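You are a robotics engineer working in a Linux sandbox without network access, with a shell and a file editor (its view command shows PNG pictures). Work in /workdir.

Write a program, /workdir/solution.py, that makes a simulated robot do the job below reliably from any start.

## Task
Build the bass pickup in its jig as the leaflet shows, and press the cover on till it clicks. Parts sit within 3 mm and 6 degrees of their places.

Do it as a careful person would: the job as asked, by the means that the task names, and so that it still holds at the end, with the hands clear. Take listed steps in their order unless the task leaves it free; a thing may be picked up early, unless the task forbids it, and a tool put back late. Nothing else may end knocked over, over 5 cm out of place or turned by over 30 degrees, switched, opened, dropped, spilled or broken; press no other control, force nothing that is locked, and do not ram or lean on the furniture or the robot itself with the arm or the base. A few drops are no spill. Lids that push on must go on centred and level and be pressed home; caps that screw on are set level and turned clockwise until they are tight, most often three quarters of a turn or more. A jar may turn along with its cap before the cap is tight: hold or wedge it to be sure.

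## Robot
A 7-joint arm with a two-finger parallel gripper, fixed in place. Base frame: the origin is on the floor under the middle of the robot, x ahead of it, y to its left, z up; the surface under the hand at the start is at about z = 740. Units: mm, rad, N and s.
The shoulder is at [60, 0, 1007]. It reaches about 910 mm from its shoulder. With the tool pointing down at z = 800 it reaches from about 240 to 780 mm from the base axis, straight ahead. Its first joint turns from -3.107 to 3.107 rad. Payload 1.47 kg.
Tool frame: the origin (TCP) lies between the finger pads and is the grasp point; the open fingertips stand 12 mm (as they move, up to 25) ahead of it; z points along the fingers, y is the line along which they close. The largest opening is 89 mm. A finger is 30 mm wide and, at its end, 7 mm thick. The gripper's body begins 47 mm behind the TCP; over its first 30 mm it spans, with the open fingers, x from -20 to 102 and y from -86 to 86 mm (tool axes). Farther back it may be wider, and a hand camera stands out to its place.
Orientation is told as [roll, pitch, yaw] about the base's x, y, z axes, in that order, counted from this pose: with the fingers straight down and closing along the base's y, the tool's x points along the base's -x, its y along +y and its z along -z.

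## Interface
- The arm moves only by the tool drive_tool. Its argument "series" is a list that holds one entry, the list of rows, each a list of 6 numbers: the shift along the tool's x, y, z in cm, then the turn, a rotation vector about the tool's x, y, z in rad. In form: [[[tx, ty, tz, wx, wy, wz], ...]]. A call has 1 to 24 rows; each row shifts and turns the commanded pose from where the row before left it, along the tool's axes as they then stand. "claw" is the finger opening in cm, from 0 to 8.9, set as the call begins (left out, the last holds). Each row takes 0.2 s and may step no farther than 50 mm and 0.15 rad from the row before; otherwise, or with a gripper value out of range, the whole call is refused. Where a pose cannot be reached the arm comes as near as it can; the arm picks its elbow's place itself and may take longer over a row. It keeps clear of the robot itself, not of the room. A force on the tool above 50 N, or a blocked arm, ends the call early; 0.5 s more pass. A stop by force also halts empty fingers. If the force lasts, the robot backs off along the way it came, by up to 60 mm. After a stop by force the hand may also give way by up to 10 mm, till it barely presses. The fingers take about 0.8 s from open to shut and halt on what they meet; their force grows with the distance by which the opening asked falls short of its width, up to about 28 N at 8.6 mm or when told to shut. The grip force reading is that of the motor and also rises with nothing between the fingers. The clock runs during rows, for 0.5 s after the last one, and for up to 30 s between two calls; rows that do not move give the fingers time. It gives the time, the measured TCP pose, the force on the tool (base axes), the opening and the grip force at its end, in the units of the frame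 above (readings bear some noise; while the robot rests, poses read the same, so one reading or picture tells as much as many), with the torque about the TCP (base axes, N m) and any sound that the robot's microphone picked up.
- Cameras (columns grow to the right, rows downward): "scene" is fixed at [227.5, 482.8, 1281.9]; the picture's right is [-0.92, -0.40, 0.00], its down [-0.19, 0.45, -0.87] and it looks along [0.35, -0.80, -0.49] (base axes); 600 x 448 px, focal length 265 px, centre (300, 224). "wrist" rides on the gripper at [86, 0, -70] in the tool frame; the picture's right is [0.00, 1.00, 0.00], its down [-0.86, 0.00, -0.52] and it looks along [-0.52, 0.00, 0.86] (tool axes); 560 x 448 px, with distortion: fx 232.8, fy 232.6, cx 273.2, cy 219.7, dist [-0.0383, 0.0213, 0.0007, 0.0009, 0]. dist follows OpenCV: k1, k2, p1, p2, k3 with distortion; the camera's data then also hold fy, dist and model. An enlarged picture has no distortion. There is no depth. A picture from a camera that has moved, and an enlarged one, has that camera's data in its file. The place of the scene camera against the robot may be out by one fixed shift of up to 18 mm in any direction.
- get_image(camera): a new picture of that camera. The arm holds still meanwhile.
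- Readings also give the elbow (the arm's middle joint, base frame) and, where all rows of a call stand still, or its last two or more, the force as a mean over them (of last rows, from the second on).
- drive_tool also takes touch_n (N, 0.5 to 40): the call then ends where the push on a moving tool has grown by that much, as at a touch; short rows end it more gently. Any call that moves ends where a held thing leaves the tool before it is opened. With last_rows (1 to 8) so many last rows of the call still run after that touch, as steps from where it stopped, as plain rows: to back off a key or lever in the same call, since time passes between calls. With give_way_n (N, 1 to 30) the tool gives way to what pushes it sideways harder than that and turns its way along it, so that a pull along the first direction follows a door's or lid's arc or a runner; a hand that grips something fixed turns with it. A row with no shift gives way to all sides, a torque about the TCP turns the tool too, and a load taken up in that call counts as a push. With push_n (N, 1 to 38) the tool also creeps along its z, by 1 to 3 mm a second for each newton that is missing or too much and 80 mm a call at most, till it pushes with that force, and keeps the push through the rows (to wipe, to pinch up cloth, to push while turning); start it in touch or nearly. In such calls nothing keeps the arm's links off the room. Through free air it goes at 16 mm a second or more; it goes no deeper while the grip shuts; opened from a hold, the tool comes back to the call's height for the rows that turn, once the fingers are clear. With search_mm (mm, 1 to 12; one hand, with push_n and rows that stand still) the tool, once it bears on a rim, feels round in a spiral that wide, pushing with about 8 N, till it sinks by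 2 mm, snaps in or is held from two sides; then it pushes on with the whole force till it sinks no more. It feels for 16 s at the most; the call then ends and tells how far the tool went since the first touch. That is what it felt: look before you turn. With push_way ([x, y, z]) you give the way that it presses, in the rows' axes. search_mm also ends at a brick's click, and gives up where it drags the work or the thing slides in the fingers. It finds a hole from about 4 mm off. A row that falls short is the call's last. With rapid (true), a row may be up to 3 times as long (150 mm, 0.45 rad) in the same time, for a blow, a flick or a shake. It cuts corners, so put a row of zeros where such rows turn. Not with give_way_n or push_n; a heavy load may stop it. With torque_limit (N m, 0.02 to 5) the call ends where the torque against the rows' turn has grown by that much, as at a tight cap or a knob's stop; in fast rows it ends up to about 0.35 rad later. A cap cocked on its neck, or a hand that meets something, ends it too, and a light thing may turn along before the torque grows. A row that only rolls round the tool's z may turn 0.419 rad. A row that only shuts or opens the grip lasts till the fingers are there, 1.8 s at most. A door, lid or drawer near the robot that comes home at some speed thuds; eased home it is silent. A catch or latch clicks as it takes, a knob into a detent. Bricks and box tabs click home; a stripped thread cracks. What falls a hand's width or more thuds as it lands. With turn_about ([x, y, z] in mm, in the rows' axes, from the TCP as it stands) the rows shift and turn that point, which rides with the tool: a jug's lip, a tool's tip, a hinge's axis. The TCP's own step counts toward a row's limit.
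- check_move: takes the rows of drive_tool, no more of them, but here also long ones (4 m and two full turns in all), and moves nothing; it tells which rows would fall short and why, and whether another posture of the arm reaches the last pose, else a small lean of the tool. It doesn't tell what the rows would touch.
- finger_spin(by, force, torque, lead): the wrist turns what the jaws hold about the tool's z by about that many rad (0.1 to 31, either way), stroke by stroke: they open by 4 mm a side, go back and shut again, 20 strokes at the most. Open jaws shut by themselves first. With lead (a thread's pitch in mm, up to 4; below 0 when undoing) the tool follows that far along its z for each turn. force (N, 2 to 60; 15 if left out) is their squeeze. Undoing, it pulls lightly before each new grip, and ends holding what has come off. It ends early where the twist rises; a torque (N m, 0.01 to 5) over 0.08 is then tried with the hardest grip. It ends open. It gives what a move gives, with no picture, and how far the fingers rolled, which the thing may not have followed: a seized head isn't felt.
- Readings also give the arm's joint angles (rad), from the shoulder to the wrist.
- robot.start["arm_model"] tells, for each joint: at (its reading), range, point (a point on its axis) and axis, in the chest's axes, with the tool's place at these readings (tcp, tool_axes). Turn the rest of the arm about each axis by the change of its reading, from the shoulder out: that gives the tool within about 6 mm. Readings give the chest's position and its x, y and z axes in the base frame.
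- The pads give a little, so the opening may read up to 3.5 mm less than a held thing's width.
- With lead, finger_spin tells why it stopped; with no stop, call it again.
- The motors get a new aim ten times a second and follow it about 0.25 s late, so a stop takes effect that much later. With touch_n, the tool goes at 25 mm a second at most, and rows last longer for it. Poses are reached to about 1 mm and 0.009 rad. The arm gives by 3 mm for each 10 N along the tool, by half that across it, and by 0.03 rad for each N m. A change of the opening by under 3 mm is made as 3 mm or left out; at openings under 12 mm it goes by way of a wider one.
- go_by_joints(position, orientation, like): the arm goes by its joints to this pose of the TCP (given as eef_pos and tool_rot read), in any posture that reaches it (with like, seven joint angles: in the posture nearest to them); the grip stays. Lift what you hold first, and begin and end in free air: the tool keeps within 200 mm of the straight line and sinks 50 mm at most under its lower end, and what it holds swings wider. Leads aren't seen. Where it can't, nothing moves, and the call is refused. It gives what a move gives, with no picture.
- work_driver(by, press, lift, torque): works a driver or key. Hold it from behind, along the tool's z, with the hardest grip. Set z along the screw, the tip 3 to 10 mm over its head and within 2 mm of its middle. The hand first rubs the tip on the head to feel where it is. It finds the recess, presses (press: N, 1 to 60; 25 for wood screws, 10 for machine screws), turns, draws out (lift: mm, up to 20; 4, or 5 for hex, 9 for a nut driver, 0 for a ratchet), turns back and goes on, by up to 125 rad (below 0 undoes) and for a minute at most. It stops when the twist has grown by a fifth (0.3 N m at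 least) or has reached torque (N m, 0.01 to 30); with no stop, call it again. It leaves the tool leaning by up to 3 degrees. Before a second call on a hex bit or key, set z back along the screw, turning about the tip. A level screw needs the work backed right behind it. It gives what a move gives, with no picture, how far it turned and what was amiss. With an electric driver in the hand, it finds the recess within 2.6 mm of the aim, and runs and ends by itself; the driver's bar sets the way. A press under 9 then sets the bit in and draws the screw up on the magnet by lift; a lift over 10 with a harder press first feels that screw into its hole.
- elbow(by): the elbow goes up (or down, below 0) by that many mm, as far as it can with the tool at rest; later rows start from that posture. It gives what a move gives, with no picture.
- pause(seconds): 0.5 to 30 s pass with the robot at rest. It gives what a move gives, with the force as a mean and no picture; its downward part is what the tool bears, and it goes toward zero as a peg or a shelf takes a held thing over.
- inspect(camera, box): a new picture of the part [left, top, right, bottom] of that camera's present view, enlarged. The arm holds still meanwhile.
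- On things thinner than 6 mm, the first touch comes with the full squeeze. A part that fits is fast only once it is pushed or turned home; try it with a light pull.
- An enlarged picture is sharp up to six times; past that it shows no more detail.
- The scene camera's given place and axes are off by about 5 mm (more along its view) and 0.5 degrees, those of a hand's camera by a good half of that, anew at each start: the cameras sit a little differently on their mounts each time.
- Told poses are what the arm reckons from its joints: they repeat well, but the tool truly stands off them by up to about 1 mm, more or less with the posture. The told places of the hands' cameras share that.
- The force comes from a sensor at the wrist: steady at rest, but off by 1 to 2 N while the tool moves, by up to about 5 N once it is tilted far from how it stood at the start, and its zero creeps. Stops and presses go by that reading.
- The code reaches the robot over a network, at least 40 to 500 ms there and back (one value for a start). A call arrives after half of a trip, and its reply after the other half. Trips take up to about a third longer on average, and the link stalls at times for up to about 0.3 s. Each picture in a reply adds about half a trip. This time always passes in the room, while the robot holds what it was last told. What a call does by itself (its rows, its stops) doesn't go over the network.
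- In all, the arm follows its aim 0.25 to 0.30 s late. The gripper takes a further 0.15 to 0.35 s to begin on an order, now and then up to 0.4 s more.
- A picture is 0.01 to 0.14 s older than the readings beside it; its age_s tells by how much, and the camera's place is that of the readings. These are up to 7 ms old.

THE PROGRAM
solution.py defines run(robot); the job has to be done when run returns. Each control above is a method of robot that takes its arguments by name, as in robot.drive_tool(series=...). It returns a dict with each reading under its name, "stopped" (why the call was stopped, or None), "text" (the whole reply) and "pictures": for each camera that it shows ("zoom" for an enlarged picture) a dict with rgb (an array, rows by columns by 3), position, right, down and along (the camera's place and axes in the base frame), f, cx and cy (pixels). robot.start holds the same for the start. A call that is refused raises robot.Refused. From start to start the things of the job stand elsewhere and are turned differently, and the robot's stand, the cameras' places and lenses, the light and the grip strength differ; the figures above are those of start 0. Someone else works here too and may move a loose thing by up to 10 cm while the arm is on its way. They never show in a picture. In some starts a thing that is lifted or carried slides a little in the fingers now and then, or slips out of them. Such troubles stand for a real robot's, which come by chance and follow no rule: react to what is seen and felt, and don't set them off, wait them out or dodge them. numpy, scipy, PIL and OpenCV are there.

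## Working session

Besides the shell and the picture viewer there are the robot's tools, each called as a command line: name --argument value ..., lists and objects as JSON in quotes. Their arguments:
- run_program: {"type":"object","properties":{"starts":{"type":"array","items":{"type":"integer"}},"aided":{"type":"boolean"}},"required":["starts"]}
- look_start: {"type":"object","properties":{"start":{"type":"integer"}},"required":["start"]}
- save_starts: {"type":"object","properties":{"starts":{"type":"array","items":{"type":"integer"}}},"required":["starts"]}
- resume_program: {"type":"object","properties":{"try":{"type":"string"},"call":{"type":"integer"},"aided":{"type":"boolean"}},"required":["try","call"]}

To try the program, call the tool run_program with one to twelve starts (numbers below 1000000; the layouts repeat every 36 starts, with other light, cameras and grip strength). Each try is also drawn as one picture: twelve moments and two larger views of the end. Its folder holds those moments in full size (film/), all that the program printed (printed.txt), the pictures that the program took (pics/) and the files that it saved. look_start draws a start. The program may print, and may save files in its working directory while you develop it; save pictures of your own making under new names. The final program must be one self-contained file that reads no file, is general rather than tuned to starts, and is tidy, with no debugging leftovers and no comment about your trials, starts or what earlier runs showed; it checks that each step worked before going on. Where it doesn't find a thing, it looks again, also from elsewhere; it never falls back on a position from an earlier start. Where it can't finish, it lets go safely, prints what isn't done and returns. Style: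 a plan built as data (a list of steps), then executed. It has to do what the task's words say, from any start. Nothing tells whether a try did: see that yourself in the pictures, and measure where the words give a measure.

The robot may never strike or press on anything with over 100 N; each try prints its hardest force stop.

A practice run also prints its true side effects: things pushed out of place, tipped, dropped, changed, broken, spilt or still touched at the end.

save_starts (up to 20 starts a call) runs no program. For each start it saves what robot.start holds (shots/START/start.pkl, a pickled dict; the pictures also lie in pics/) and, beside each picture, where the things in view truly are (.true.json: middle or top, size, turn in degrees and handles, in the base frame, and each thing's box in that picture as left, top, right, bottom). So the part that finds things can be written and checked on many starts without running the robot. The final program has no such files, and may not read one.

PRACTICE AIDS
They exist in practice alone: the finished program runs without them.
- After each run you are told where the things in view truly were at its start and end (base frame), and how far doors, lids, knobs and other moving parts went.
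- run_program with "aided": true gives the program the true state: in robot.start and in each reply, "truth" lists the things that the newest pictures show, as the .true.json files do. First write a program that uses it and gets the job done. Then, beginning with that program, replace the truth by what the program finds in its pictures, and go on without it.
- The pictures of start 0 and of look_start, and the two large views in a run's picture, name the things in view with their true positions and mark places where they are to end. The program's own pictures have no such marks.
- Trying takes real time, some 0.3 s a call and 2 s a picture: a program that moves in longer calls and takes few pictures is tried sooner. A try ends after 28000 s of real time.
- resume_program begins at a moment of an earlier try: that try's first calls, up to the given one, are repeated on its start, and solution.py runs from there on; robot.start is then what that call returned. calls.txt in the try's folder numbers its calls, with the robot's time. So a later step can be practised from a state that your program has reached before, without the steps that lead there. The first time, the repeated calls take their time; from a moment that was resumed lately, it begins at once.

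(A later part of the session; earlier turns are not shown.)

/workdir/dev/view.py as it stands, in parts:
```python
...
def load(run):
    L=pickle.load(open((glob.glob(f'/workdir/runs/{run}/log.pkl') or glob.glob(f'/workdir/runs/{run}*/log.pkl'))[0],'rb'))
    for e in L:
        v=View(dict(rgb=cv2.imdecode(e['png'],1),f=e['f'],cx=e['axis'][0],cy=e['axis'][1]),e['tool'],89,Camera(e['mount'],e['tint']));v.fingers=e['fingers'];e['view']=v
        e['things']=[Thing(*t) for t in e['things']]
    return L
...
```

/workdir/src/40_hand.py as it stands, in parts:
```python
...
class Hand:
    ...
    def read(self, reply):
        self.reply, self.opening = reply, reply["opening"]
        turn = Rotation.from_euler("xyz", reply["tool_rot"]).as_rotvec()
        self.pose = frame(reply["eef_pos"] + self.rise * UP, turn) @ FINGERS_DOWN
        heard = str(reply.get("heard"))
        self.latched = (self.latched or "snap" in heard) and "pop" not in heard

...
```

run_program --starts '[324,325,326,327,328,329,330,331,332,333,334,335]'

```text
start 324: the program ran to its end; ended at 779 s after 338 calls; force stops 0; side effects: none; picture: runs/034_start324/film.png
truly, at the start (base frame, mm): pickup base plate middle [388.0, -198.0, 751.0], turned -122.0 degrees; ceramic bar magnet middle [421.0, -231.0, 744.0], turned -140.0 degrees; wound bass coil middle [425.0, -56.0, 746.0], turned -128.0 degrees; wound bass coil middle [598.0, -316.0, 746.0], turned 61.0 degrees; steel pole piece middle [697.0, 112.0, 751.0], turned 9.0 degrees; steel pole piece middle [405.0, 85.0, 751.0], turned 141.0 degrees; steel pole piece middle [600.0, -127.0, 751.0], turned -56.0 degrees; steel pole piece middle [657.0, 216.0, 751.0], turned 141.0 degrees; steel pole piece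 middle [390.0, 194.0, 751.0], turned -43.0 degrees; steel pole piece middle [578.0, 81.0, 751.0], turned -173.0 degrees; steel pole piece middle [712.0, -160.0, 751.0], turned 8.0 degrees; steel pole piece middle [474.0, -172.0, 751.0], turned 83.0 degrees; bass pickup cover middle [658.0, 7.0, 751.0], turned 132.0 degrees; plate rest middle [482.0, -260.0, 745.0], turned -90.0 degrees; pole piece stand middle [507.0, 85.0, 748.0], turned -90.0 degrees
truly, at the end (base frame, mm): pickup base plate middle [547.0, -100.0, 767.0], turned -90.0 degrees; wound bass coil middle [560.0, -100.0, 772.0], turned -90.0 degrees; wound bass coil middle [536.0, -100.0, 772.0], turned 90.0 degrees; steel pole piece middle [560.0, -72.0, 771.0], turned -7.0 degrees; steel pole piece middle [560.0, -110.0, 771.0], turned 127.0 degrees; steel pole piece middle [536.0, -71.0, 771.0], turned -56.0 degrees; steel pole piece middle [536.0, -91.0, 771.0], turned 115.0 degrees; steel pole piece middle [559.0, -129.0, 771.0], turned -79.0 degrees; steel pole piece middle [560.0, -91.0, 771.0], turned 169.0 degrees; steel pole piece middle [536.0, -110.0, 771.0], turned 46.0 degrees; steel pole piece middle [536.0, -129.0, 771.0], turned 101.0 degrees; bass pickup cover middle [547.0, -100.0, 771.0], turned 90.0 degrees; plate rest middle [482.0, -260.0, 745.0], turned -90.0 degrees; pole piece stand middle [507.0, 85.0, 748.0], turned -90.0 degrees; pickup leaflet middle [864.0, -155.0, 873.0], turned -88.0 degrees
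near coil onto its pins: the coil is not where it was
The pickup is built.

start 325: the program ran to its end; ended at 668 s after 297 calls; force stops 0; side effects: none; picture: runs/034_start325/film.png
truly, at the start (base frame, mm): pickup base plate middle [400.0, -56.0, 751.0], turned -141.0 degrees; ceramic bar magnet middle [431.0, 62.0, 744.0], turned -149.0 degrees; wound bass coil middle [618.0, -132.0, 746.0], turned -170.0 degrees; wound bass coil middle [646.0, -219.0, 746.0], turned -116.0 degrees; steel pole piece middle [379.0, 231.0, 751.0], turned -135.0 degrees; steel pole piece middle [630.0, 197.0, 751.0], turned -72.0 degrees; steel pole piece middle [340.0, 150.0, 751.0], turned -165.0 degrees; steel pole piece middle [675.0, -40.0, 751.0], turned 155.0 degrees; steel pole piece middle [713.0, -81.0, 751.0], turned 92.0 degrees; steel pole piece middle [430.0, 196.0, 751.0], turned 68.0 degrees; steel pole piece middle [368.0, 68.0, 751.0], turned -136.0 degrees; steel pole piece middle [682.0, 24.0, 751.0], turned -44.0 degrees; bass pickup cover middle [660.0, 135.0, 751.0], turned -167.0 degrees; plate rest middle [482.0, -160.0, 745.0], turned -90.0 degrees; pole piece stand middle [507.0, 185.0, 748.0], turned -90.0 degrees
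truly, at the end (base frame, mm): pickup base plate middle [546.0, 0.0, 767.0], turned -90.0 degrees; wound bass coil middle [558.0, 1.0, 772.0], turned -90.0 degrees; wound bass coil middle [534.0, 1.0, 772.0], turned -90.0 degrees; steel pole piece middle [535.0, 29.0, 771.0], turned -159.0 degrees; steel pole piece middle [559.0, 10.0, 771.0], turned -91.0 degrees; steel pole piece middle [558.0, -28.0, 771.0], turned 162.0 degrees; steel pole piece middle [559.0, 29.0, 771.0], turned 167.0 degrees; steel pole piece middle [534.0, -9.0, 771.0], turned 109.0 degrees; steel pole piece middle [534.0, 10.0, 771.0], turned 42.0 degrees; steel pole piece middle [558.0, -9.0, 771.0], turned -140.0 degrees; steel pole piece middle [534.0, -28.0, 771.0], turned -41.0 degrees; bass pickup cover middle [546.0, 0.0, 771.0], turned 90.0 degrees; plate rest middle [482.0, -160.0, 745.0], turned -90.0 degrees; pole piece stand middle [507.0, 185.0, 748.0], turned -90.0 degrees; pickup leaflet middle [877.0, 17.0, 873.0], turned -90.0 degrees
The pickup is built.

start 326: the program ran to its end; ended at 657 s after 304 calls; force stops 0; side effects: none; picture: runs/034_start326/film.png
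truly, at the start (base frame, mm): pickup base plate middle [452.0, -185.0, 751.0], turned 113.0 degrees; ceramic bar magnet middle [399.0, -273.0, 744.0], turned -167.0 degrees; wound bass coil middle [767.0, -259.0, 746.0], turned -98.0 degrees; wound bass coil middle [694.0, -97.0, 746.0], turned -29.0 degrees; steel pole piece middle [673.0, -9.0, 751.0], turned -39.0 degrees; steel pole piece middle [704.0, 105.0, 751.0], turned -97.0 degrees; steel pole piece middle [582.0, 132.0, 751.0], turned -102.0 degrees; steel pole piece middle [534.0, -142.0, 751.0], turned -75.0 degrees; steel pole piece middle [635.0, 130.0, 751.0], turned -105.0 degrees; steel pole piece middle [673.0, -231.0, 751.0], turned -13.0 degrees; steel pole piece middle [383.0, 63.0, 751.0], turned 124.0 degrees; bass pickup cover middle [422.0, -46.0, 751.0], turned -83.0 degrees; plate rest middle [532.0, -310.0, 745.0], turned -90.0 degrees
truly, at the end (base frame, mm): pickup base plate middle [597.0, -150.0, 767.0], turned -90.0 degrees; wound bass coil middle [585.0, -150.0, 772.0], turned -90.0 degrees; wound bass coil middle [609.0, -150.0, 772.0], turned -90.0 degrees; steel pole piece middle [609.0, -121.0, 771.0], turned -48.0 degrees; steel pole piece middle [585.0, -179.0, 771.0], turned -101.0 degrees; steel pole piece middle [585.0, -160.0, 771.0], turned 14.0 degrees; steel pole piece middle [609.0, -159.0, 771.0], turned -105.0 degrees; steel pole piece middle [609.0, -178.0, 771.0], turned -160.0 degrees; steel pole piece middle [609.0, -141.0, 771.0], turned -118.0 degrees; steel pole piece middle [585.0, -121.0, 771.0], turned 21.0 degrees; steel pole piece middle [585.0, -141.0, 771.0], turned 102.0 degrees; bass pickup cover middle [597.0, -150.0, 771.0], turned -90.0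 degrees; plate rest middle [532.0, -310.0, 745.0], turned -90.0 degrees; pole piece stand middle [557.0, 35.0, 748.0], turned -90.0 degrees; pickup leaflet middle [934.0, -192.0, 873.0], turned -90.0 degrees
The pickup is built.

start 327: the program ran to its end; ended at 1075 s after 433 calls; force stops 0; side effects: none; picture: runs/034_start327/film.png
truly, at the start (base frame, mm): pickup base plate middle [344.0, -239.0, 751.0], turned 176.0 degrees; ceramic bar magnet middle [647.0, -92.0, 744.0], turned -173.0 degrees; wound bass coil middle [628.0, -154.0, 746.0], turned -159.0 degrees; wound bass coil middle [699.0, -277.0, 746.0], turned -43.0 degrees; steel pole piece middle [441.0, 12.0, 751.0], turned 142.0 degrees; steel pole piece middle [643.0, 138.0, 751.0], turned -9.0 degrees; steel pole piece middle [632.0, 68.0, 751.0], turned -90.0 degrees; steel pole piece middle [449.0, 155.0, 751.0], turned -92.0 degrees; steel pole piece middle [401.0, 55.0, 751.0], turned -93.0 degrees; steel pole piece middle [665.0, 204.0, 751.0], turned 13.0 degrees; steel pole piece middle [580.0, 58.0, 751.0], turned -1.0 degrees; steel pole piece middle [648.0, 166.0, 751.0], turned -125.0 degrees; bass pickup cover middle [677.0, 4.0, 751.0], turned -1.0 degrees; plate rest middle [482.0, -210.0, 745.0], turned -90.0 degrees
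truly, at the end (base frame, mm): pickup base plate middle [547.0, -50.0, 767.0], turned -90.0 degrees; wound bass coil middle [536.0, -51.0, 772.0], turned -90.0 degrees; wound bass coil middle [559.0, -51.0, 772.0], turned -90.0 degrees; steel pole piece middle [559.0, -79.0, 771.0], turned 132.0 degrees; steel pole piece middle [560.0, -22.0, 771.0], turned -11.0 degrees; steel pole piece middle [536.0, -41.0, 771.0], turned -109.0 degrees; steel pole piece middle [559.0, -60.0, 771.0], turned 168.0 degrees; steel pole piece middle [560.0, -42.0, 771.0], turned -105.0 degrees; steel pole piece middle [536.0, -80.0, 771.0], turned -1.0 degrees; steel pole piece middle [536.0, -22.0, 771.0], turned -19.0 degrees; steel pole piece middle [536.0, -60.0, 771.0], turned -157.0 degrees; bass pickup cover middle [547.0, -50.0, 771.0], turned -90.0 degrees; plate rest middle [482.0, -210.0, 745.0], turned -90.0 degrees; pole piece stand middle [507.0, 135.0, 748.0], turned -90.0 degrees; pickup leaflet middle [863.0, -51.0, 873.0], turned -87.0 degrees
magnet into the plate's recess: the magnet is not in the fingers
The pickup is built.

start 328: the program ran to its end; ended at 692 s after 313 calls; force stops 0; side effects: none; picture: runs/034_start328/film.png
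truly, at the start (base frame, mm): pickup base plate middle [548.0, -271.0, 751.0], turned -44.0 degrees; ceramic bar magnet middle [638.0, 132.0, 744.0], turned -136.0 degrees; wound bass coil middle [671.0, -132.0, 746.0], turned -91.0 degrees; wound bass coil middle [681.0, -242.0, 746.0], turned -156.0 degrees; steel pole piece middle [600.0, -30.0, 751.0], turned 31.0 degrees; steel pole piece middle [722.0, 73.0, 751.0], turned 23.0 degrees; steel pole piece middle [420.0, -8.0, 751.0], turned -58.0 degrees; steel pole piece middle [631.0, -31.0, 751.0], turned 64.0 degrees; steel pole piece middle [462.0, 25.0, 751.0], turned 65.0 degrees; steel pole piece middle [672.0, 38.0, 751.0], turned -62.0 degrees; steel pole piece middle [584.0, 227.0, 751.0], turned -31.0 degrees; bass pickup cover middle [324.0, 207.0, 751.0], turned 55.0 degrees; pole piece stand middle [507.0, 185.0, 748.0], turned -90.0 degrees; plate rest middle [482.0, -160.0, 745.0], turned -90.0 degrees
truly, at the end (base frame, mm): pickup base plate middle [547.0, 0.0, 767.0], turned 90.0 degrees; wound bass coil middle [559.0, 0.0, 772.0], turned -90.0 degrees; wound bass coil middle [536.0, 0.0, 772.0], turned -90.0 degrees; steel pole piece middle [537.0, 28.0, 771.0], turned -50.0 degrees; steel pole piece middle [536.0, 9.0, 771.0], turned 60.0 degrees; steel pole piece middle [536.0, -29.0, 771.0], turned 105.0 degrees; steel pole piece middle [559.0, -29.0, 771.0], turned -40.0 degrees; steel pole piece middle [559.0, 29.0, 771.0], turned 137.0 degrees; steel pole piece middle [559.0, -10.0, 771.0], turned 58.0 degrees; steel pole piece middle [536.0, -10.0, 771.0], turned -56.0 degrees; steel pole piece middle [559.0, 9.0, 771.0], turned -63.0 degrees; bass pickup cover middle [547.0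, 0.0, 771.0], turned -90.0 degrees; plate rest middle [482.0, -160.0, 745.0], turned -90.0 degrees; pole piece stand middle [507.0, 185.0, 748.0], turned -90.0 degrees; pickup leaflet middle [874.0, -37.0, 873.0], turned -90.0 degrees
The pickup is built.

start 329: the program ran to its end; ended at 1133 s after 507 calls; force stops 0; side effects: none; picture: runs/034_start329/film.png
truly, at the start (base frame, mm): pickup base plate middle [703.0, -235.0, 751.0], turned -22.0 degrees; ceramic bar magnet middle [699.0, 71.0, 744.0], turned 69.0 degrees; wound bass coil middle [700.0, -126.0, 746.0], turned 116.0 degrees; wound bass coil middle [455.0, 43.0, 746.0], turned 172.0 degrees; steel pole piece middle [576.0, -175.0, 751.0], turned 30.0 degrees; steel pole piece middle [386.0, -6.0, 751.0], turned 61.0 degrees; steel pole piece middle [650.0, 132.0, 751.0], turned 160.0 degrees; steel pole piece middle [522.0, 64.0, 751.0], turned -106.0 degrees; steel pole piece middle [489.0, 91.0, 751.0], turned 98.0 degrees; steel pole piece middle [635.0, -111.0, 751.0], turned 169.0 degrees; bass pickup cover middle [396.0, 158.0, 751.0], turned -171.0 degrees; plate rest middle [532.0, -160.0, 745.0], turned -90.0 degrees
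truly, at the end (base frame, mm): pickup base plate middle [597.0, 1.0, 767.0], turned 90.0 degrees; wound bass coil middle [610.0, 0.0, 772.0], turned 90.0 degrees; wound bass coil middle [586.0, 0.0, 772.0], turned 90.0 degrees; steel pole piece middle [609.0, -28.0, 771.0], turned -78.0 degrees; steel pole piece middle [586.0, 9.0, 771.0], turned 42.0 degrees; steel pole piece middle [585.0, -29.0, 771.0], turned -103.0 degrees; steel pole piece middle [610.0, 29.0, 771.0], turned 81.0 degrees; steel pole piece middle [610.0, 10.0, 771.0], turned 132.0 degrees; steel pole piece middle [610.0, -9.0, 771.0], turned -100.0 degrees; steel pole piece middle [586.0, 28.0, 771.0], turned 80.0 degrees; steel pole piece middle [586.0, -9.0, 771.0], turned -166.0 degrees; bass pickup cover middle [597.0, 1.0, 771.0], turned 90.0 degrees; plate rest middle [532.0, -160.0, 745.0], turned -90.0 degrees; pole piece stand middle [557.0, 185.0, 748.0], turned -90.0 degrees; pickup leaflet middle [917.0, 29.0, 873.0], turned -87.0 degrees
magnet into the plate's recess: the magnet is not in the fingers
near coil onto its pins: the arm was stopped: stopped in row 4: the held thing left the tool; the commanded pose is now the measured one
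near coil onto its pins: the arm was stopped: stopped in row 4: the held thing left the tool; the commanded pose is now the measured one
The pickup is built.

start 330: the program ran to its end; ended at 656 s after 301 calls; force stops 0; side effects: none; picture: runs/034_start330/film.png
truly, at the start (base frame, mm): pickup base plate middle [368.0, -178.0, 751.0], turned 12.0 degrees; ceramic bar magnet middle [419.0, 52.0, 744.0], turned -106.0 degrees; wound bass coil middle [603.0, -291.0, 746.0], turned 68.0 degrees; wound bass coil middle [675.0, -281.0, 746.0], turned -87.0 degrees; steel pole piece middle [469.0, -107.0, 751.0], turned 40.0 degrees; steel pole piece middle [715.0, -37.0, 751.0], turned -81.0 degrees; steel pole piece middle [630.0, -112.0, 751.0], turned -29.0 degrees; steel pole piece middle [691.0, 169.0, 751.0], turned -179.0 degrees; steel pole piece middle [374.0, -44.0, 751.0], turned 141.0 degrees; steel pole piece middle [578.0, -171.0, 751.0], turned 65.0 degrees; steel pole piece middle [314.0, 55.0, 751.0], turned 13.0 degrees; steel pole piece middle [696.0, -88.0, 751.0], turned 119.0 degrees; bass pickup cover middle [666.0, 68.0, 751.0], turned 167.0 degrees; pole piece stand middle [507.0, 135.0, 748.0], turned -90.0 degrees; plate rest middle [482.0, -210.0, 745.0], turned -90.0 degrees
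truly, at the end (base frame, mm): pickup base plate middle [548.0, -50.0, 767.0], turned 90.0 degrees; wound bass coil middle [536.0, -50.0, 772.0], turned 90.0 degrees; wound bass coil middle [559.0, -50.0, 772.0], turned -90.0 degrees; steel pole piece middle [560.0, -41.0, 771.0], turned 50.0 degrees; steel pole piece middle [536.0, -41.0, 771.0], turned -38.0 degrees; steel pole piece middle [536.0, -79.0, 771.0], turned -11.0 degrees; steel pole piece middle [536.0, -21.0, 771.0], turned 166.0 degrees; steel pole piece middle [560.0, -60.0, 771.0], turned 144.0 degrees; steel pole piece middle [536.0, -60.0, 771.0], turned 86.0 degrees; steel pole piece middle [560.0, -79.0, 771.0], turned -53.0 degrees; steel pole piece middle [560.0, -22.0, 771.0], turned 140.0 degrees; bass pickup cover middle [548.0, -50.0, 771.0], turned 90.0 degrees; plate rest middle [482.0, -210.0, 745.0], turned -90.0 degrees; pole piece stand middle [507.0, 135.0, 748.0], turned -90.0 degrees; pickup leaflet middle [858.0, -106.0, 873.0], turned -97.0 degrees
The pickup is built.

start 331: the program ran to its end; ended at 703 s after 320 calls; force stops 0; side effects: none; picture: runs/034_start331/film.png
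truly, at the start (base frame, mm): pickup base plate middle [459.0, -134.0, 751.0], turned 119.0 degrees; ceramic bar magnet middle [461.0, -354.0, 744.0], turned 47.0 degrees; wound bass coil middle [553.0, -410.0, 746.0], turned -37.0 degrees; wound bass coil middle [673.0, -346.0, 746.0], turned 36.0 degrees; steel pole piece middle [489.0, -42.0, 751.0], turned 24.0 degrees; steel pole piece middle [666.0, -27.0, 751.0], turned 140.0 degrees; steel pole piece middle [679.0, -277.0, 751.0], turned -18.0 degrees; steel pole piece middle [478.0, -246.0, 751.0], turned 14.0 degrees; steel pole piece middle [652.0, -244.0, 751.0], turned 149.0 degrees; steel pole piece middle [625.0, 41.0, 751.0], turned -174.0 degrees; steel pole piece middle [489.0, 45.0, 751.0], turned -165.0 degrees; steel pole piece middle [782.0, -290.0, 751.0], turned 179.0 degrees; bass pickup cover middle [713.0, -177.0, 751.0], turned 168.0 degrees; plate rest middle [532.0, -310.0, 745.0], turned -90.0 degrees
truly, at the end (base frame, mm): pickup base plate middle [598.0, -150.0, 767.0], turned -90.0 degrees; wound bass coil middle [610.0, -150.0, 772.0], turned -90.0 degrees; wound bass coil middle [586.0, -150.0, 772.0], turned 90.0 degrees; steel pole piece middle [610.0, -122.0, 771.0], turned 26.0 degrees; steel pole piece middle [586.0, -160.0, 771.0], turned 141.0 degrees; steel pole piece middle [586.0, -141.0, 771.0], turned 10.0 degrees; steel pole piece middle [609.0, -179.0, 771.0], turned 44.0 degrees; steel pole piece middle [586.0, -178.0, 771.0], turned -161.0 degrees; steel pole piece middle [609.0, -141.0, 771.0], turned -161.0 degrees; steel pole piece middle [610.0, -159.0, 771.0], turned -163.0 degrees; steel pole piece middle [586.0, -122.0, 771.0], turned -108.0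 degrees; bass pickup cover middle [598.0, -150.0, 771.0], turned 90.0 degrees; plate rest middle [532.0, -310.0, 745.0], turned -90.0 degrees; pole piece stand middle [557.0, 35.0, 748.0], turned -90.0 degrees; pickup leaflet middle [921.0, -182.0, 873.0], turned -89.0 degrees
The pickup is built.

start 332: the program ran to its end; ended at 715 s after 310 calls; force stops 0; side effects: none; picture: runs/034_start332/film.png
truly, at the start (base frame, mm): pickup base plate middle [685.0, -7.0, 751.0], turned 71.0 degrees; ceramic bar magnet middle [405.0, -76.0, 744.0], turned -45.0 degrees; wound bass coil middle [558.0, -255.0, 746.0], turned -84.0 degrees; wound bass coil middle [635.0, -322.0, 746.0], turned -27.0 degrees; steel pole piece middle [333.0, 55.0, 751.0], turned 36.0 degrees; steel pole piece middle [619.0, 32.0, 751.0], turned 44.0 degrees; steel pole piece middle [424.0, 227.0, 751.0], turned -136.0 degrees; steel pole piece middle [666.0, -172.0, 751.0], turned -131.0 degrees; steel pole piece middle [413.0, 125.0, 751.0], turned 167.0 degrees; steel pole piece middle [681.0, -243.0, 751.0], turned -159.0 degrees; steel pole piece middle [599.0, 209.0, 751.0], turned 132.0 degrees; steel pole piece middle [421.0, -218.0, 751.0], turned 116.0 degrees; bass pickup cover middle [647.0, 102.0, 751.0], turned -173.0 degrees; plate rest middle [482.0, -260.0, 745.0], turned -90.0 degrees; pole piece stand middle [507.0, 85.0, 748.0], turned -90.0 degrees
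truly, at the end (base frame, mm): pickup base plate middle [548.0, -100.0, 767.0], turned 90.0 degrees; wound bass coil middle [536.0, -99.0, 772.0], turned -90.0 degrees; wound bass coil middle [559.0, -99.0, 772.0], turned -90.0 degrees; steel pole piece middle [536.0, -90.0, 771.0], turned 29.0 degrees; steel pole piece middle [560.0, -70.0, 771.0], turned 46.0 degrees; steel pole piece middle [559.0, -90.0, 771.0], turned -171.0 degrees; steel pole piece middle [537.0, -128.0, 771.0], turned -100.0 degrees; steel pole piece middle [559.0, -127.0, 771.0], turned 152.0 degrees; steel pole piece middle [537.0, -109.0, 771.0], turned -134.0 degrees; steel pole piece middle [536.0, -71.0, 771.0], turned 102.0 degrees; steel pole piece middle [559.0, -109.0, 771.0], turned 157.0 degrees; bass pickup cover middle [548.0, -100.0, 771.0], turned 90.0 degrees; plate rest middle [482.0, -260.0, 745.0], turned -90.0 degrees; pole piece stand middle [507.0, 85.0, 748.0], turned -90.0 degrees; pickup leaflet middle [868.0, -162.0, 873.0], turned -93.0 degrees
The pickup is built.

start 333: the program ran to its end; ended at 906 s after 366 calls; force stops 0; side effects: none; picture: runs/034_start333/film.png
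truly, at the start (base frame, mm): pickup base plate middle [467.0, -69.0, 756.0], turned -11.0 degrees; ceramic bar magnet middle [752.0, 101.0, 744.0], turned 4.0 degrees; wound bass coil middle [729.0, -60.0, 746.0], turned -73.0 degrees; wound bass coil middle [480.0, 80.0, 746.0], turned 14.0 degrees; steel pole piece middle [650.0, 55.0, 751.0], turned -108.0 degrees; steel pole piece middle [658.0, 154.0, 751.0], turned 60.0 degrees; steel pole piece middle [635.0, -91.0, 751.0], turned 171.0 degrees; steel pole piece middle [492.0, -146.0, 751.0], turned -105.0 degrees; steel pole piece middle [461.0, 25.0, 751.0], turned -70.0 degrees; steel pole piece middle [672.0, -105.0, 751.0], turned 43.0 degrees; steel pole piece middle [738.0, 34.0, 751.0], turned -114.0 degrees; bass pickup cover middle [743.0, 298.0, 751.0], turned -14.0 degrees; plate rest middle [532.0, -110.0, 745.0], turned -90.0 degrees; pole piece stand middle [557.0, 235.0, 748.0], turned -90.0 degrees
truly, at the end (base frame, mm): pickup base plate middle [597.0, 50.0, 767.0], turned 90.0 degrees; wound bass coil middle [609.0, 50.0, 772.0], turned -90.0 degrees; wound bass coil middle [586.0, 50.0, 772.0], turned -90.0 degrees; steel pole piece middle [586.0, 78.0, 771.0], turned -116.0 degrees; steel pole piece middle [609.0, 79.0, 771.0], turned 50.0 degrees; steel pole piece middle [585.0, 60.0, 771.0], turned -171.0 degrees; steel pole piece middle [585.0, 41.0, 771.0], turned -63.0 degrees; steel pole piece middle [609.0, 60.0, 771.0], turned -74.0 degrees; steel pole piece middle [609.0, 22.0, 771.0], turned 44.0 degrees; steel pole piece middle [609.0, 41.0, 771.0], turned -101.0 degrees; steel pole piece middle [585.0, 22.0, 771.0], turned -73.0 degrees; bass pickup cover middle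 [597.0, 50.0, 771.0], turned -90.0 degrees; plate rest middle [532.0, -110.0, 745.0], turned -90.0 degrees; pole piece stand middle [557.0, 235.0, 748.0], turned -90.0 degrees; pickup leaflet middle [926.0, -40.0, 873.0], turned -90.0 degrees
plate into the jig: the arm was stopped: stopped in row 1: the held thing left the tool; the commanded pose is now the measured one
The pickup is built.

start 334: the program ran to its end; ended at 746 s after 373 calls; force stops 0; side effects: none; picture: runs/034_start334/film.png
truly, at the start (base frame, mm): pickup base plate middle [698.0, -240.0, 755.0], turned 172.0 degrees; ceramic bar magnet middle [631.0, -270.0, 744.0], turned -140.0 degrees; wound bass coil middle [484.0, 59.0, 746.0], turned -11.0 degrees; wound bass coil middle [689.0, -133.0, 746.0], turned -30.0 degrees; steel pole piece middle [703.0, 176.0, 751.0], turned 8.0 degrees; steel pole piece middle [573.0, 45.0, 751.0], turned -1.0 degrees; steel pole piece middle [676.0, 118.0, 751.0], turned -49.0 degrees; steel pole piece middle [474.0, -50.0, 751.0], turned 34.0 degrees; steel pole piece middle [489.0, 102.0, 751.0], turned 19.0 degrees; steel pole piece middle [771.0, 188.0, 751.0], turned -34.0 degrees; steel pole piece middle [724.0, 227.0, 751.0], turned -36.0 degrees; bass pickup cover middle [775.0, 13.0, 751.0], turned 164.0 degrees; pole piece stand middle [607.0, 185.0, 748.0], turned -90.0 degrees
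truly, at the end (base frame, mm): pickup base plate middle [647.0, 0.0, 767.0], turned -90.0 degrees; wound bass coil middle [636.0, 0.0, 772.0], turned -90.0 degrees; wound bass coil middle [659.0, 0.0, 772.0], turned -90.0 degrees; steel pole piece middle [660.0, 10.0, 771.0], turned -2.0 degrees; steel pole piece middle [636.0, 9.0, 771.0], turned -19.0 degrees; steel pole piece middle [660.0, -10.0, 771.0], turned -60.0 degrees; steel pole piece middle [659.0, -28.0, 771.0], turned 45.0 degrees; steel pole piece middle [636.0, -28.0, 771.0], turned 9.0 degrees; steel pole piece middle [637.0, -9.0, 771.0], turned -11.0 degrees; steel pole piece middle [660.0, 29.0, 771.0], turned -55.0 degrees; steel pole piece middle [636.0, 28.0, 771.0], turned 101.0 degrees; bass pickup cover middle [647.0, 0.0, 771.0], turned 90.0 degrees; plate rest middle [582.0, -160.0, 745.0], turned -90.0 degrees; pole piece stand middle [607.0, 185.0, 748.0], turned -90.0 degrees; pickup leaflet middle [951.0, -89.0, 873.0], turned -90.0 degrees
The pickup is built.

start 335: the program ran to its end; ended at 634 s after 296 calls; force stops 0; side effects: none; picture: runs/034_start335/film.png
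truly, at the start (base frame, mm): pickup base plate middle [407.0, -205.0, 751.0], turned -70.0 degrees; ceramic bar magnet middle [481.0, 10.0, 744.0], turned -165.0 degrees; wound bass coil middle [722.0, -67.0, 746.0], turned 145.0 degrees; wound bass coil middle [646.0, -201.0, 746.0], turned -98.0 degrees; steel pole piece middle [472.0, -62.0, 751.0], turned 72.0 degrees; steel pole piece middle [457.0, 83.0, 751.0], turned 67.0 degrees; steel pole piece middle [384.0, 83.0, 751.0], turned -157.0 degrees; steel pole piece middle [547.0, -146.0, 751.0], turned 165.0 degrees; steel pole piece middle [695.0, 39.0, 751.0], turned -147.0 degrees; steel pole piece middle [461.0, 175.0, 751.0], turned 26.0 degrees; steel pole piece middle [712.0, 9.0, 751.0], turned -113.0 degrees; steel pole piece middle [748.0, 47.0, 751.0], turned -158.0 degrees; bass pickup cover middle [701.0, 138.0, 751.0], turned 34.0 degrees; plate rest middle [532.0, -210.0, 745.0], turned -90.0 degrees; pole piece stand middle [557.0, 135.0, 748.0], turned -90.0 degrees
truly, at the end (base frame, mm): pickup base plate middle [598.0, -49.0, 767.0], turned 90.0 degrees; wound bass coil middle [610.0, -49.0, 772.0], turned 90.0 degrees; wound bass coil middle [586.0, -49.0, 772.0], turned -90.0 degrees; steel pole piece middle [610.0, -40.0, 771.0], turned 83.0 degrees; steel pole piece middle [610.0, -59.0, 771.0], turned 45.0 degrees; steel pole piece middle [610.0, -78.0, 771.0], turned -160.0 degrees; steel pole piece middle [610.0, -21.0, 771.0], turned 174.0 degrees; steel pole piece middle [585.0, -21.0, 771.0], turned -149.0 degrees; steel pole piece middle [585.0, -40.0, 771.0], turned 21.0 degrees; steel pole piece middle [586.0, -78.0, 771.0], turned -102.0 degrees; steel pole piece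 middle [586.0, -59.0, 771.0], turned -161.0 degrees; bass pickup cover middle [598.0, -49.0, 771.0], turned -90.0 degrees; plate rest middle [532.0, -210.0, 745.0], turned -90.0 degrees; pole piece stand middle [557.0, 135.0, 748.0], turned -90.0 degrees; pickup leaflet middle [925.0, -57.0, 873.0], turned -91.0 degrees
The pickup is built.
```

View /workdir/runs/034_start329/film.png

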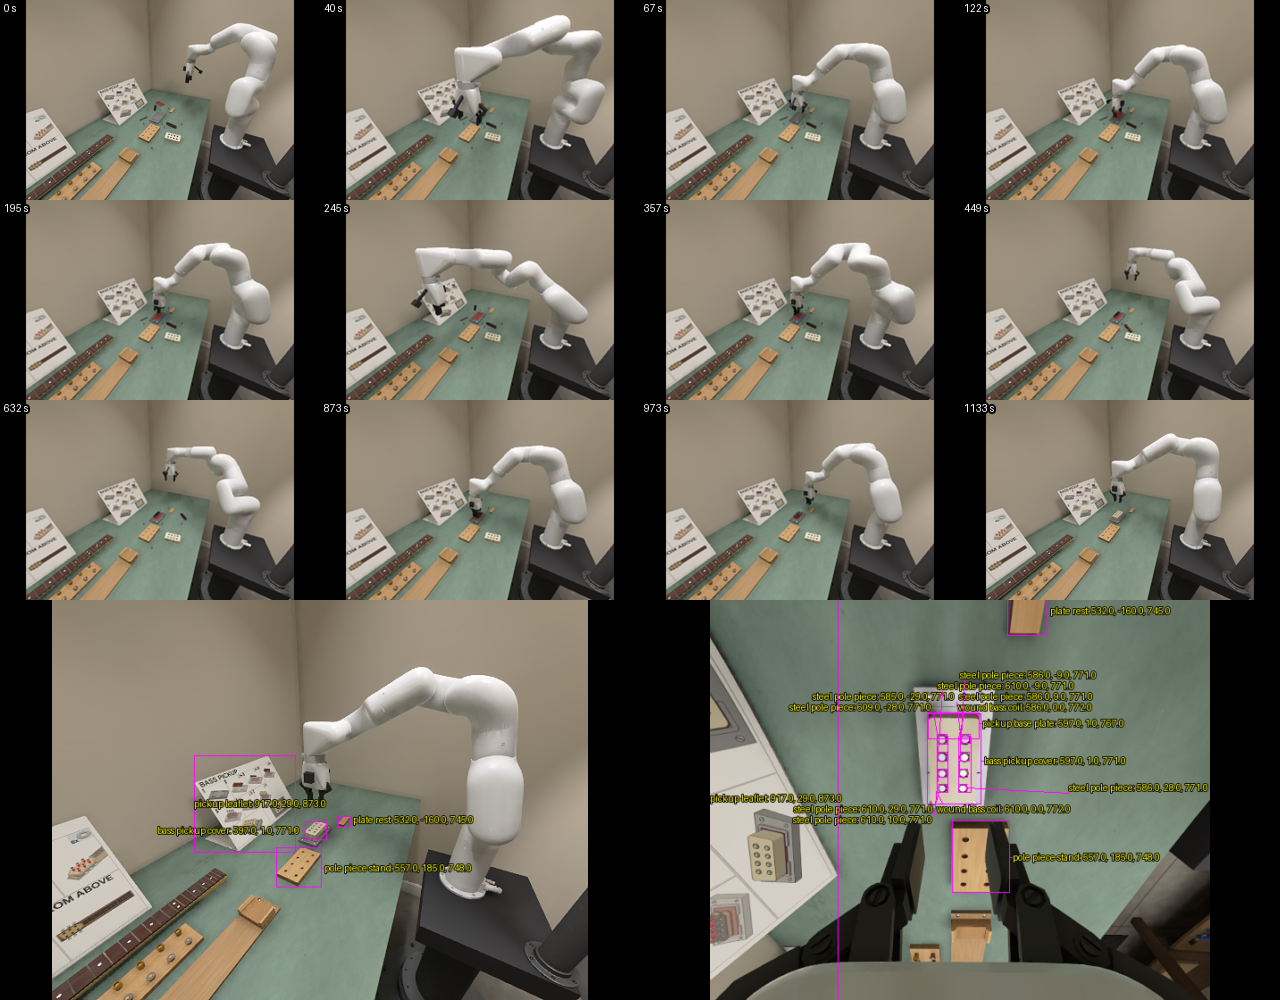

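```bash
cd /workdir; ls runs/034_start329 runs/034_start329/pics | head -30; ls runs/034_start329/pics | wc -l; grep -il "snap" runs/034_start3*/* 2>/dev/null | head -20; cmp solution.py old/release_j.py && echo same; tail -4 runs/034_start329/calls.txt
```

```text
runs/034_start329:
calls.txt
film
film.png
pics
printed.txt
solution.py

runs/034_start329/pics:
000_scene.json
000_scene.png
000_wrist.json
000_wrist.png
003_zoom.json
003_zoom.png
006_zoom.json
006_zoom.png
008_zoom.json
008_zoom.png
010_zoom.json
010_zoom.png
013_zoom.json
013_zoom.png
015_zoom.json
015_zoom.png
018_zoom.json
018_zoom.png
020_zoom.json
020_zoom.png
023_zoom.json
270
runs/034_start324/solution.py
runs/034_start325/solution.py
runs/034_start326/solution.py
runs/034_start327/solution.py
runs/034_start328/solution.py
runs/034_start329/solution.py
runs/034_start330/solution.py
runs/034_start331/solution.py
runs/034_start332/solution.py
runs/034_start333/solution.py
runs/034_start334/solution.py
runs/034_start335/solution.py
same
504 1128.2 s drive_tool
505 1129.3 s drive_tool
506 1130.7 s drive_tool
507 1132.6 s drive_tool
```

```bash
cd /workdir; cat runs/034_start329/pics/003_zoom.json | head -c 500; echo; cat > tmp/m1.py <<'EOF'
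import glob,json,cv2,numpy as np
tiles=[]
for s in range(324,336):
    d=f'runs/034_start{s}/pics/'
    js=sorted(glob.glob(d+'*_zoom.json')); P=[json.load(open(j)) for j in js]
    z0=np.median([p['position'][2] for p in P[:16]])-1000
    c=[j for j,p in zip(js,P) if abs(p['position'][2]-z0-826)<2.6 and abs(p['along'][0])<0.05]
    im=cv2.imread(c[-1].replace('.json','.png')) if c else np.zeros((448,560,3),np.uint8)
    im=cv2.resize(im,(330,264)); cv2.putText(im,f'{s} {[x[-13:-10] for x in c]}',(4,16),0,.5,(0,255,255),1); tiles.append(im)
cv2.imwrite('tmp/a.png',np.vstack([np.hstack(tiles[i:i+4]) for i in (0,4,8)]))
EOF
python3 tmp/m1.py
```

```text
{"position": [449.0, -416.3, 1069.4], "right": [-1.0, 0.0024, 0.0016], "down": [0.0029, 0.8559, 0.5172], "along": [-0.0001, 0.5172, -0.8559], "f": 453.9, "cx": 280.9, "cy": 437.0, "age_s": 0.092}
```

View /workdir/tmp/a.png

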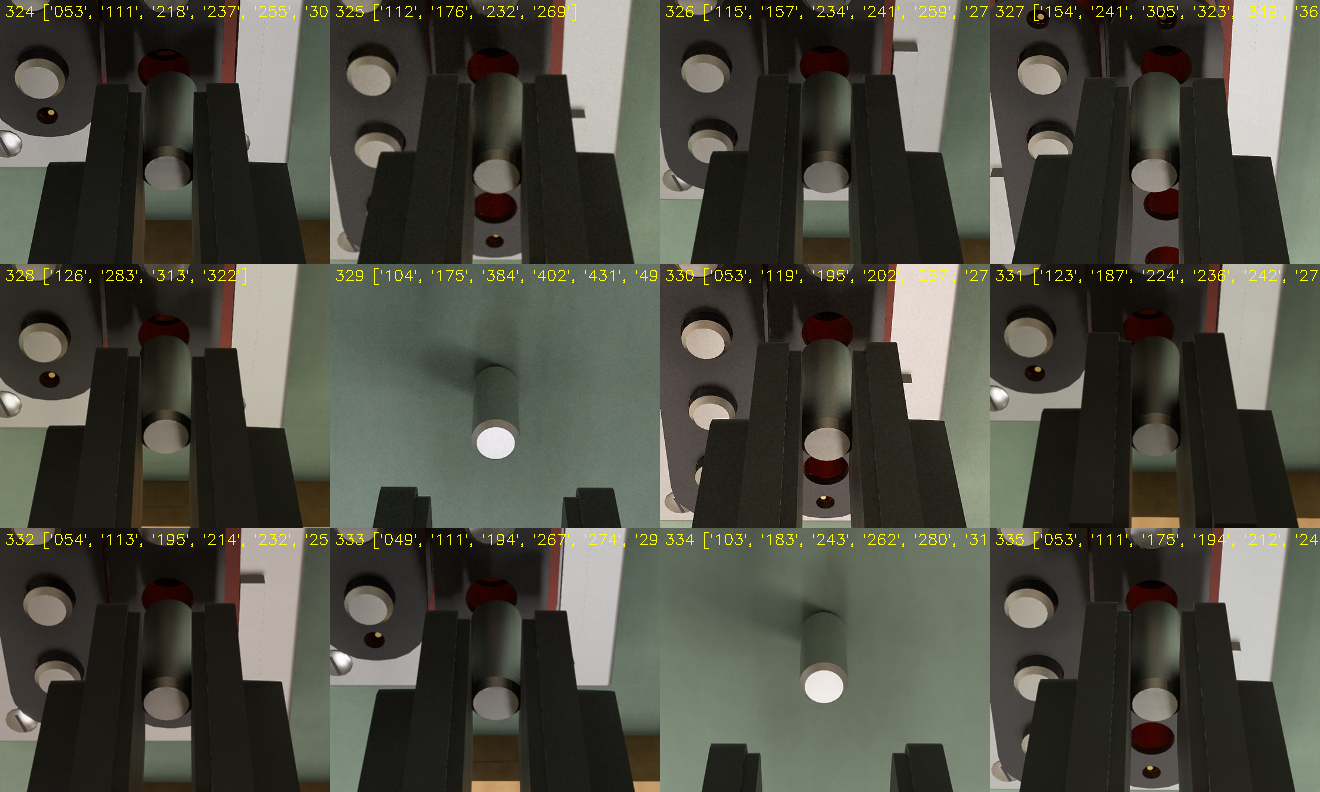

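```bash
cd /workdir; python3 - <<'EOF'
s=open('tmp/m1.py').read()
s=s.replace("    im=cv2.imread(c[-1]","    red=lambda j:(lambda a:((a[...,2]>1.6*a[...,1])&(a[...,2]>50)).mean())(cv2.imread(j.replace('.json','.png')).astype(float))\n    c=[j for j in c if red(j)>.08]\n    im=cv2.imread(c[-1]")
open('tmp/m1.py','w').write(s)
EOF
python3 tmp/m1.py
```

```text
(no output)
```

View /workdir/tmp/a.png

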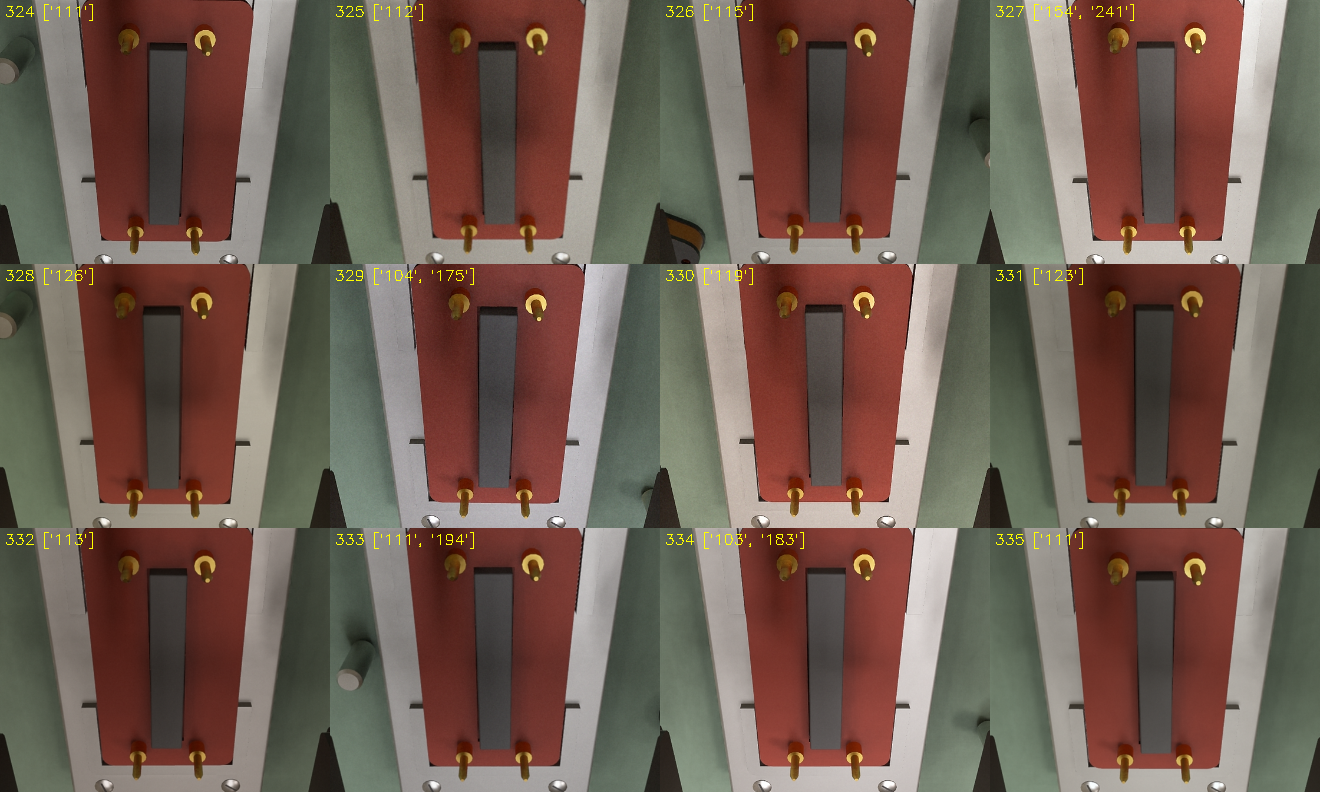

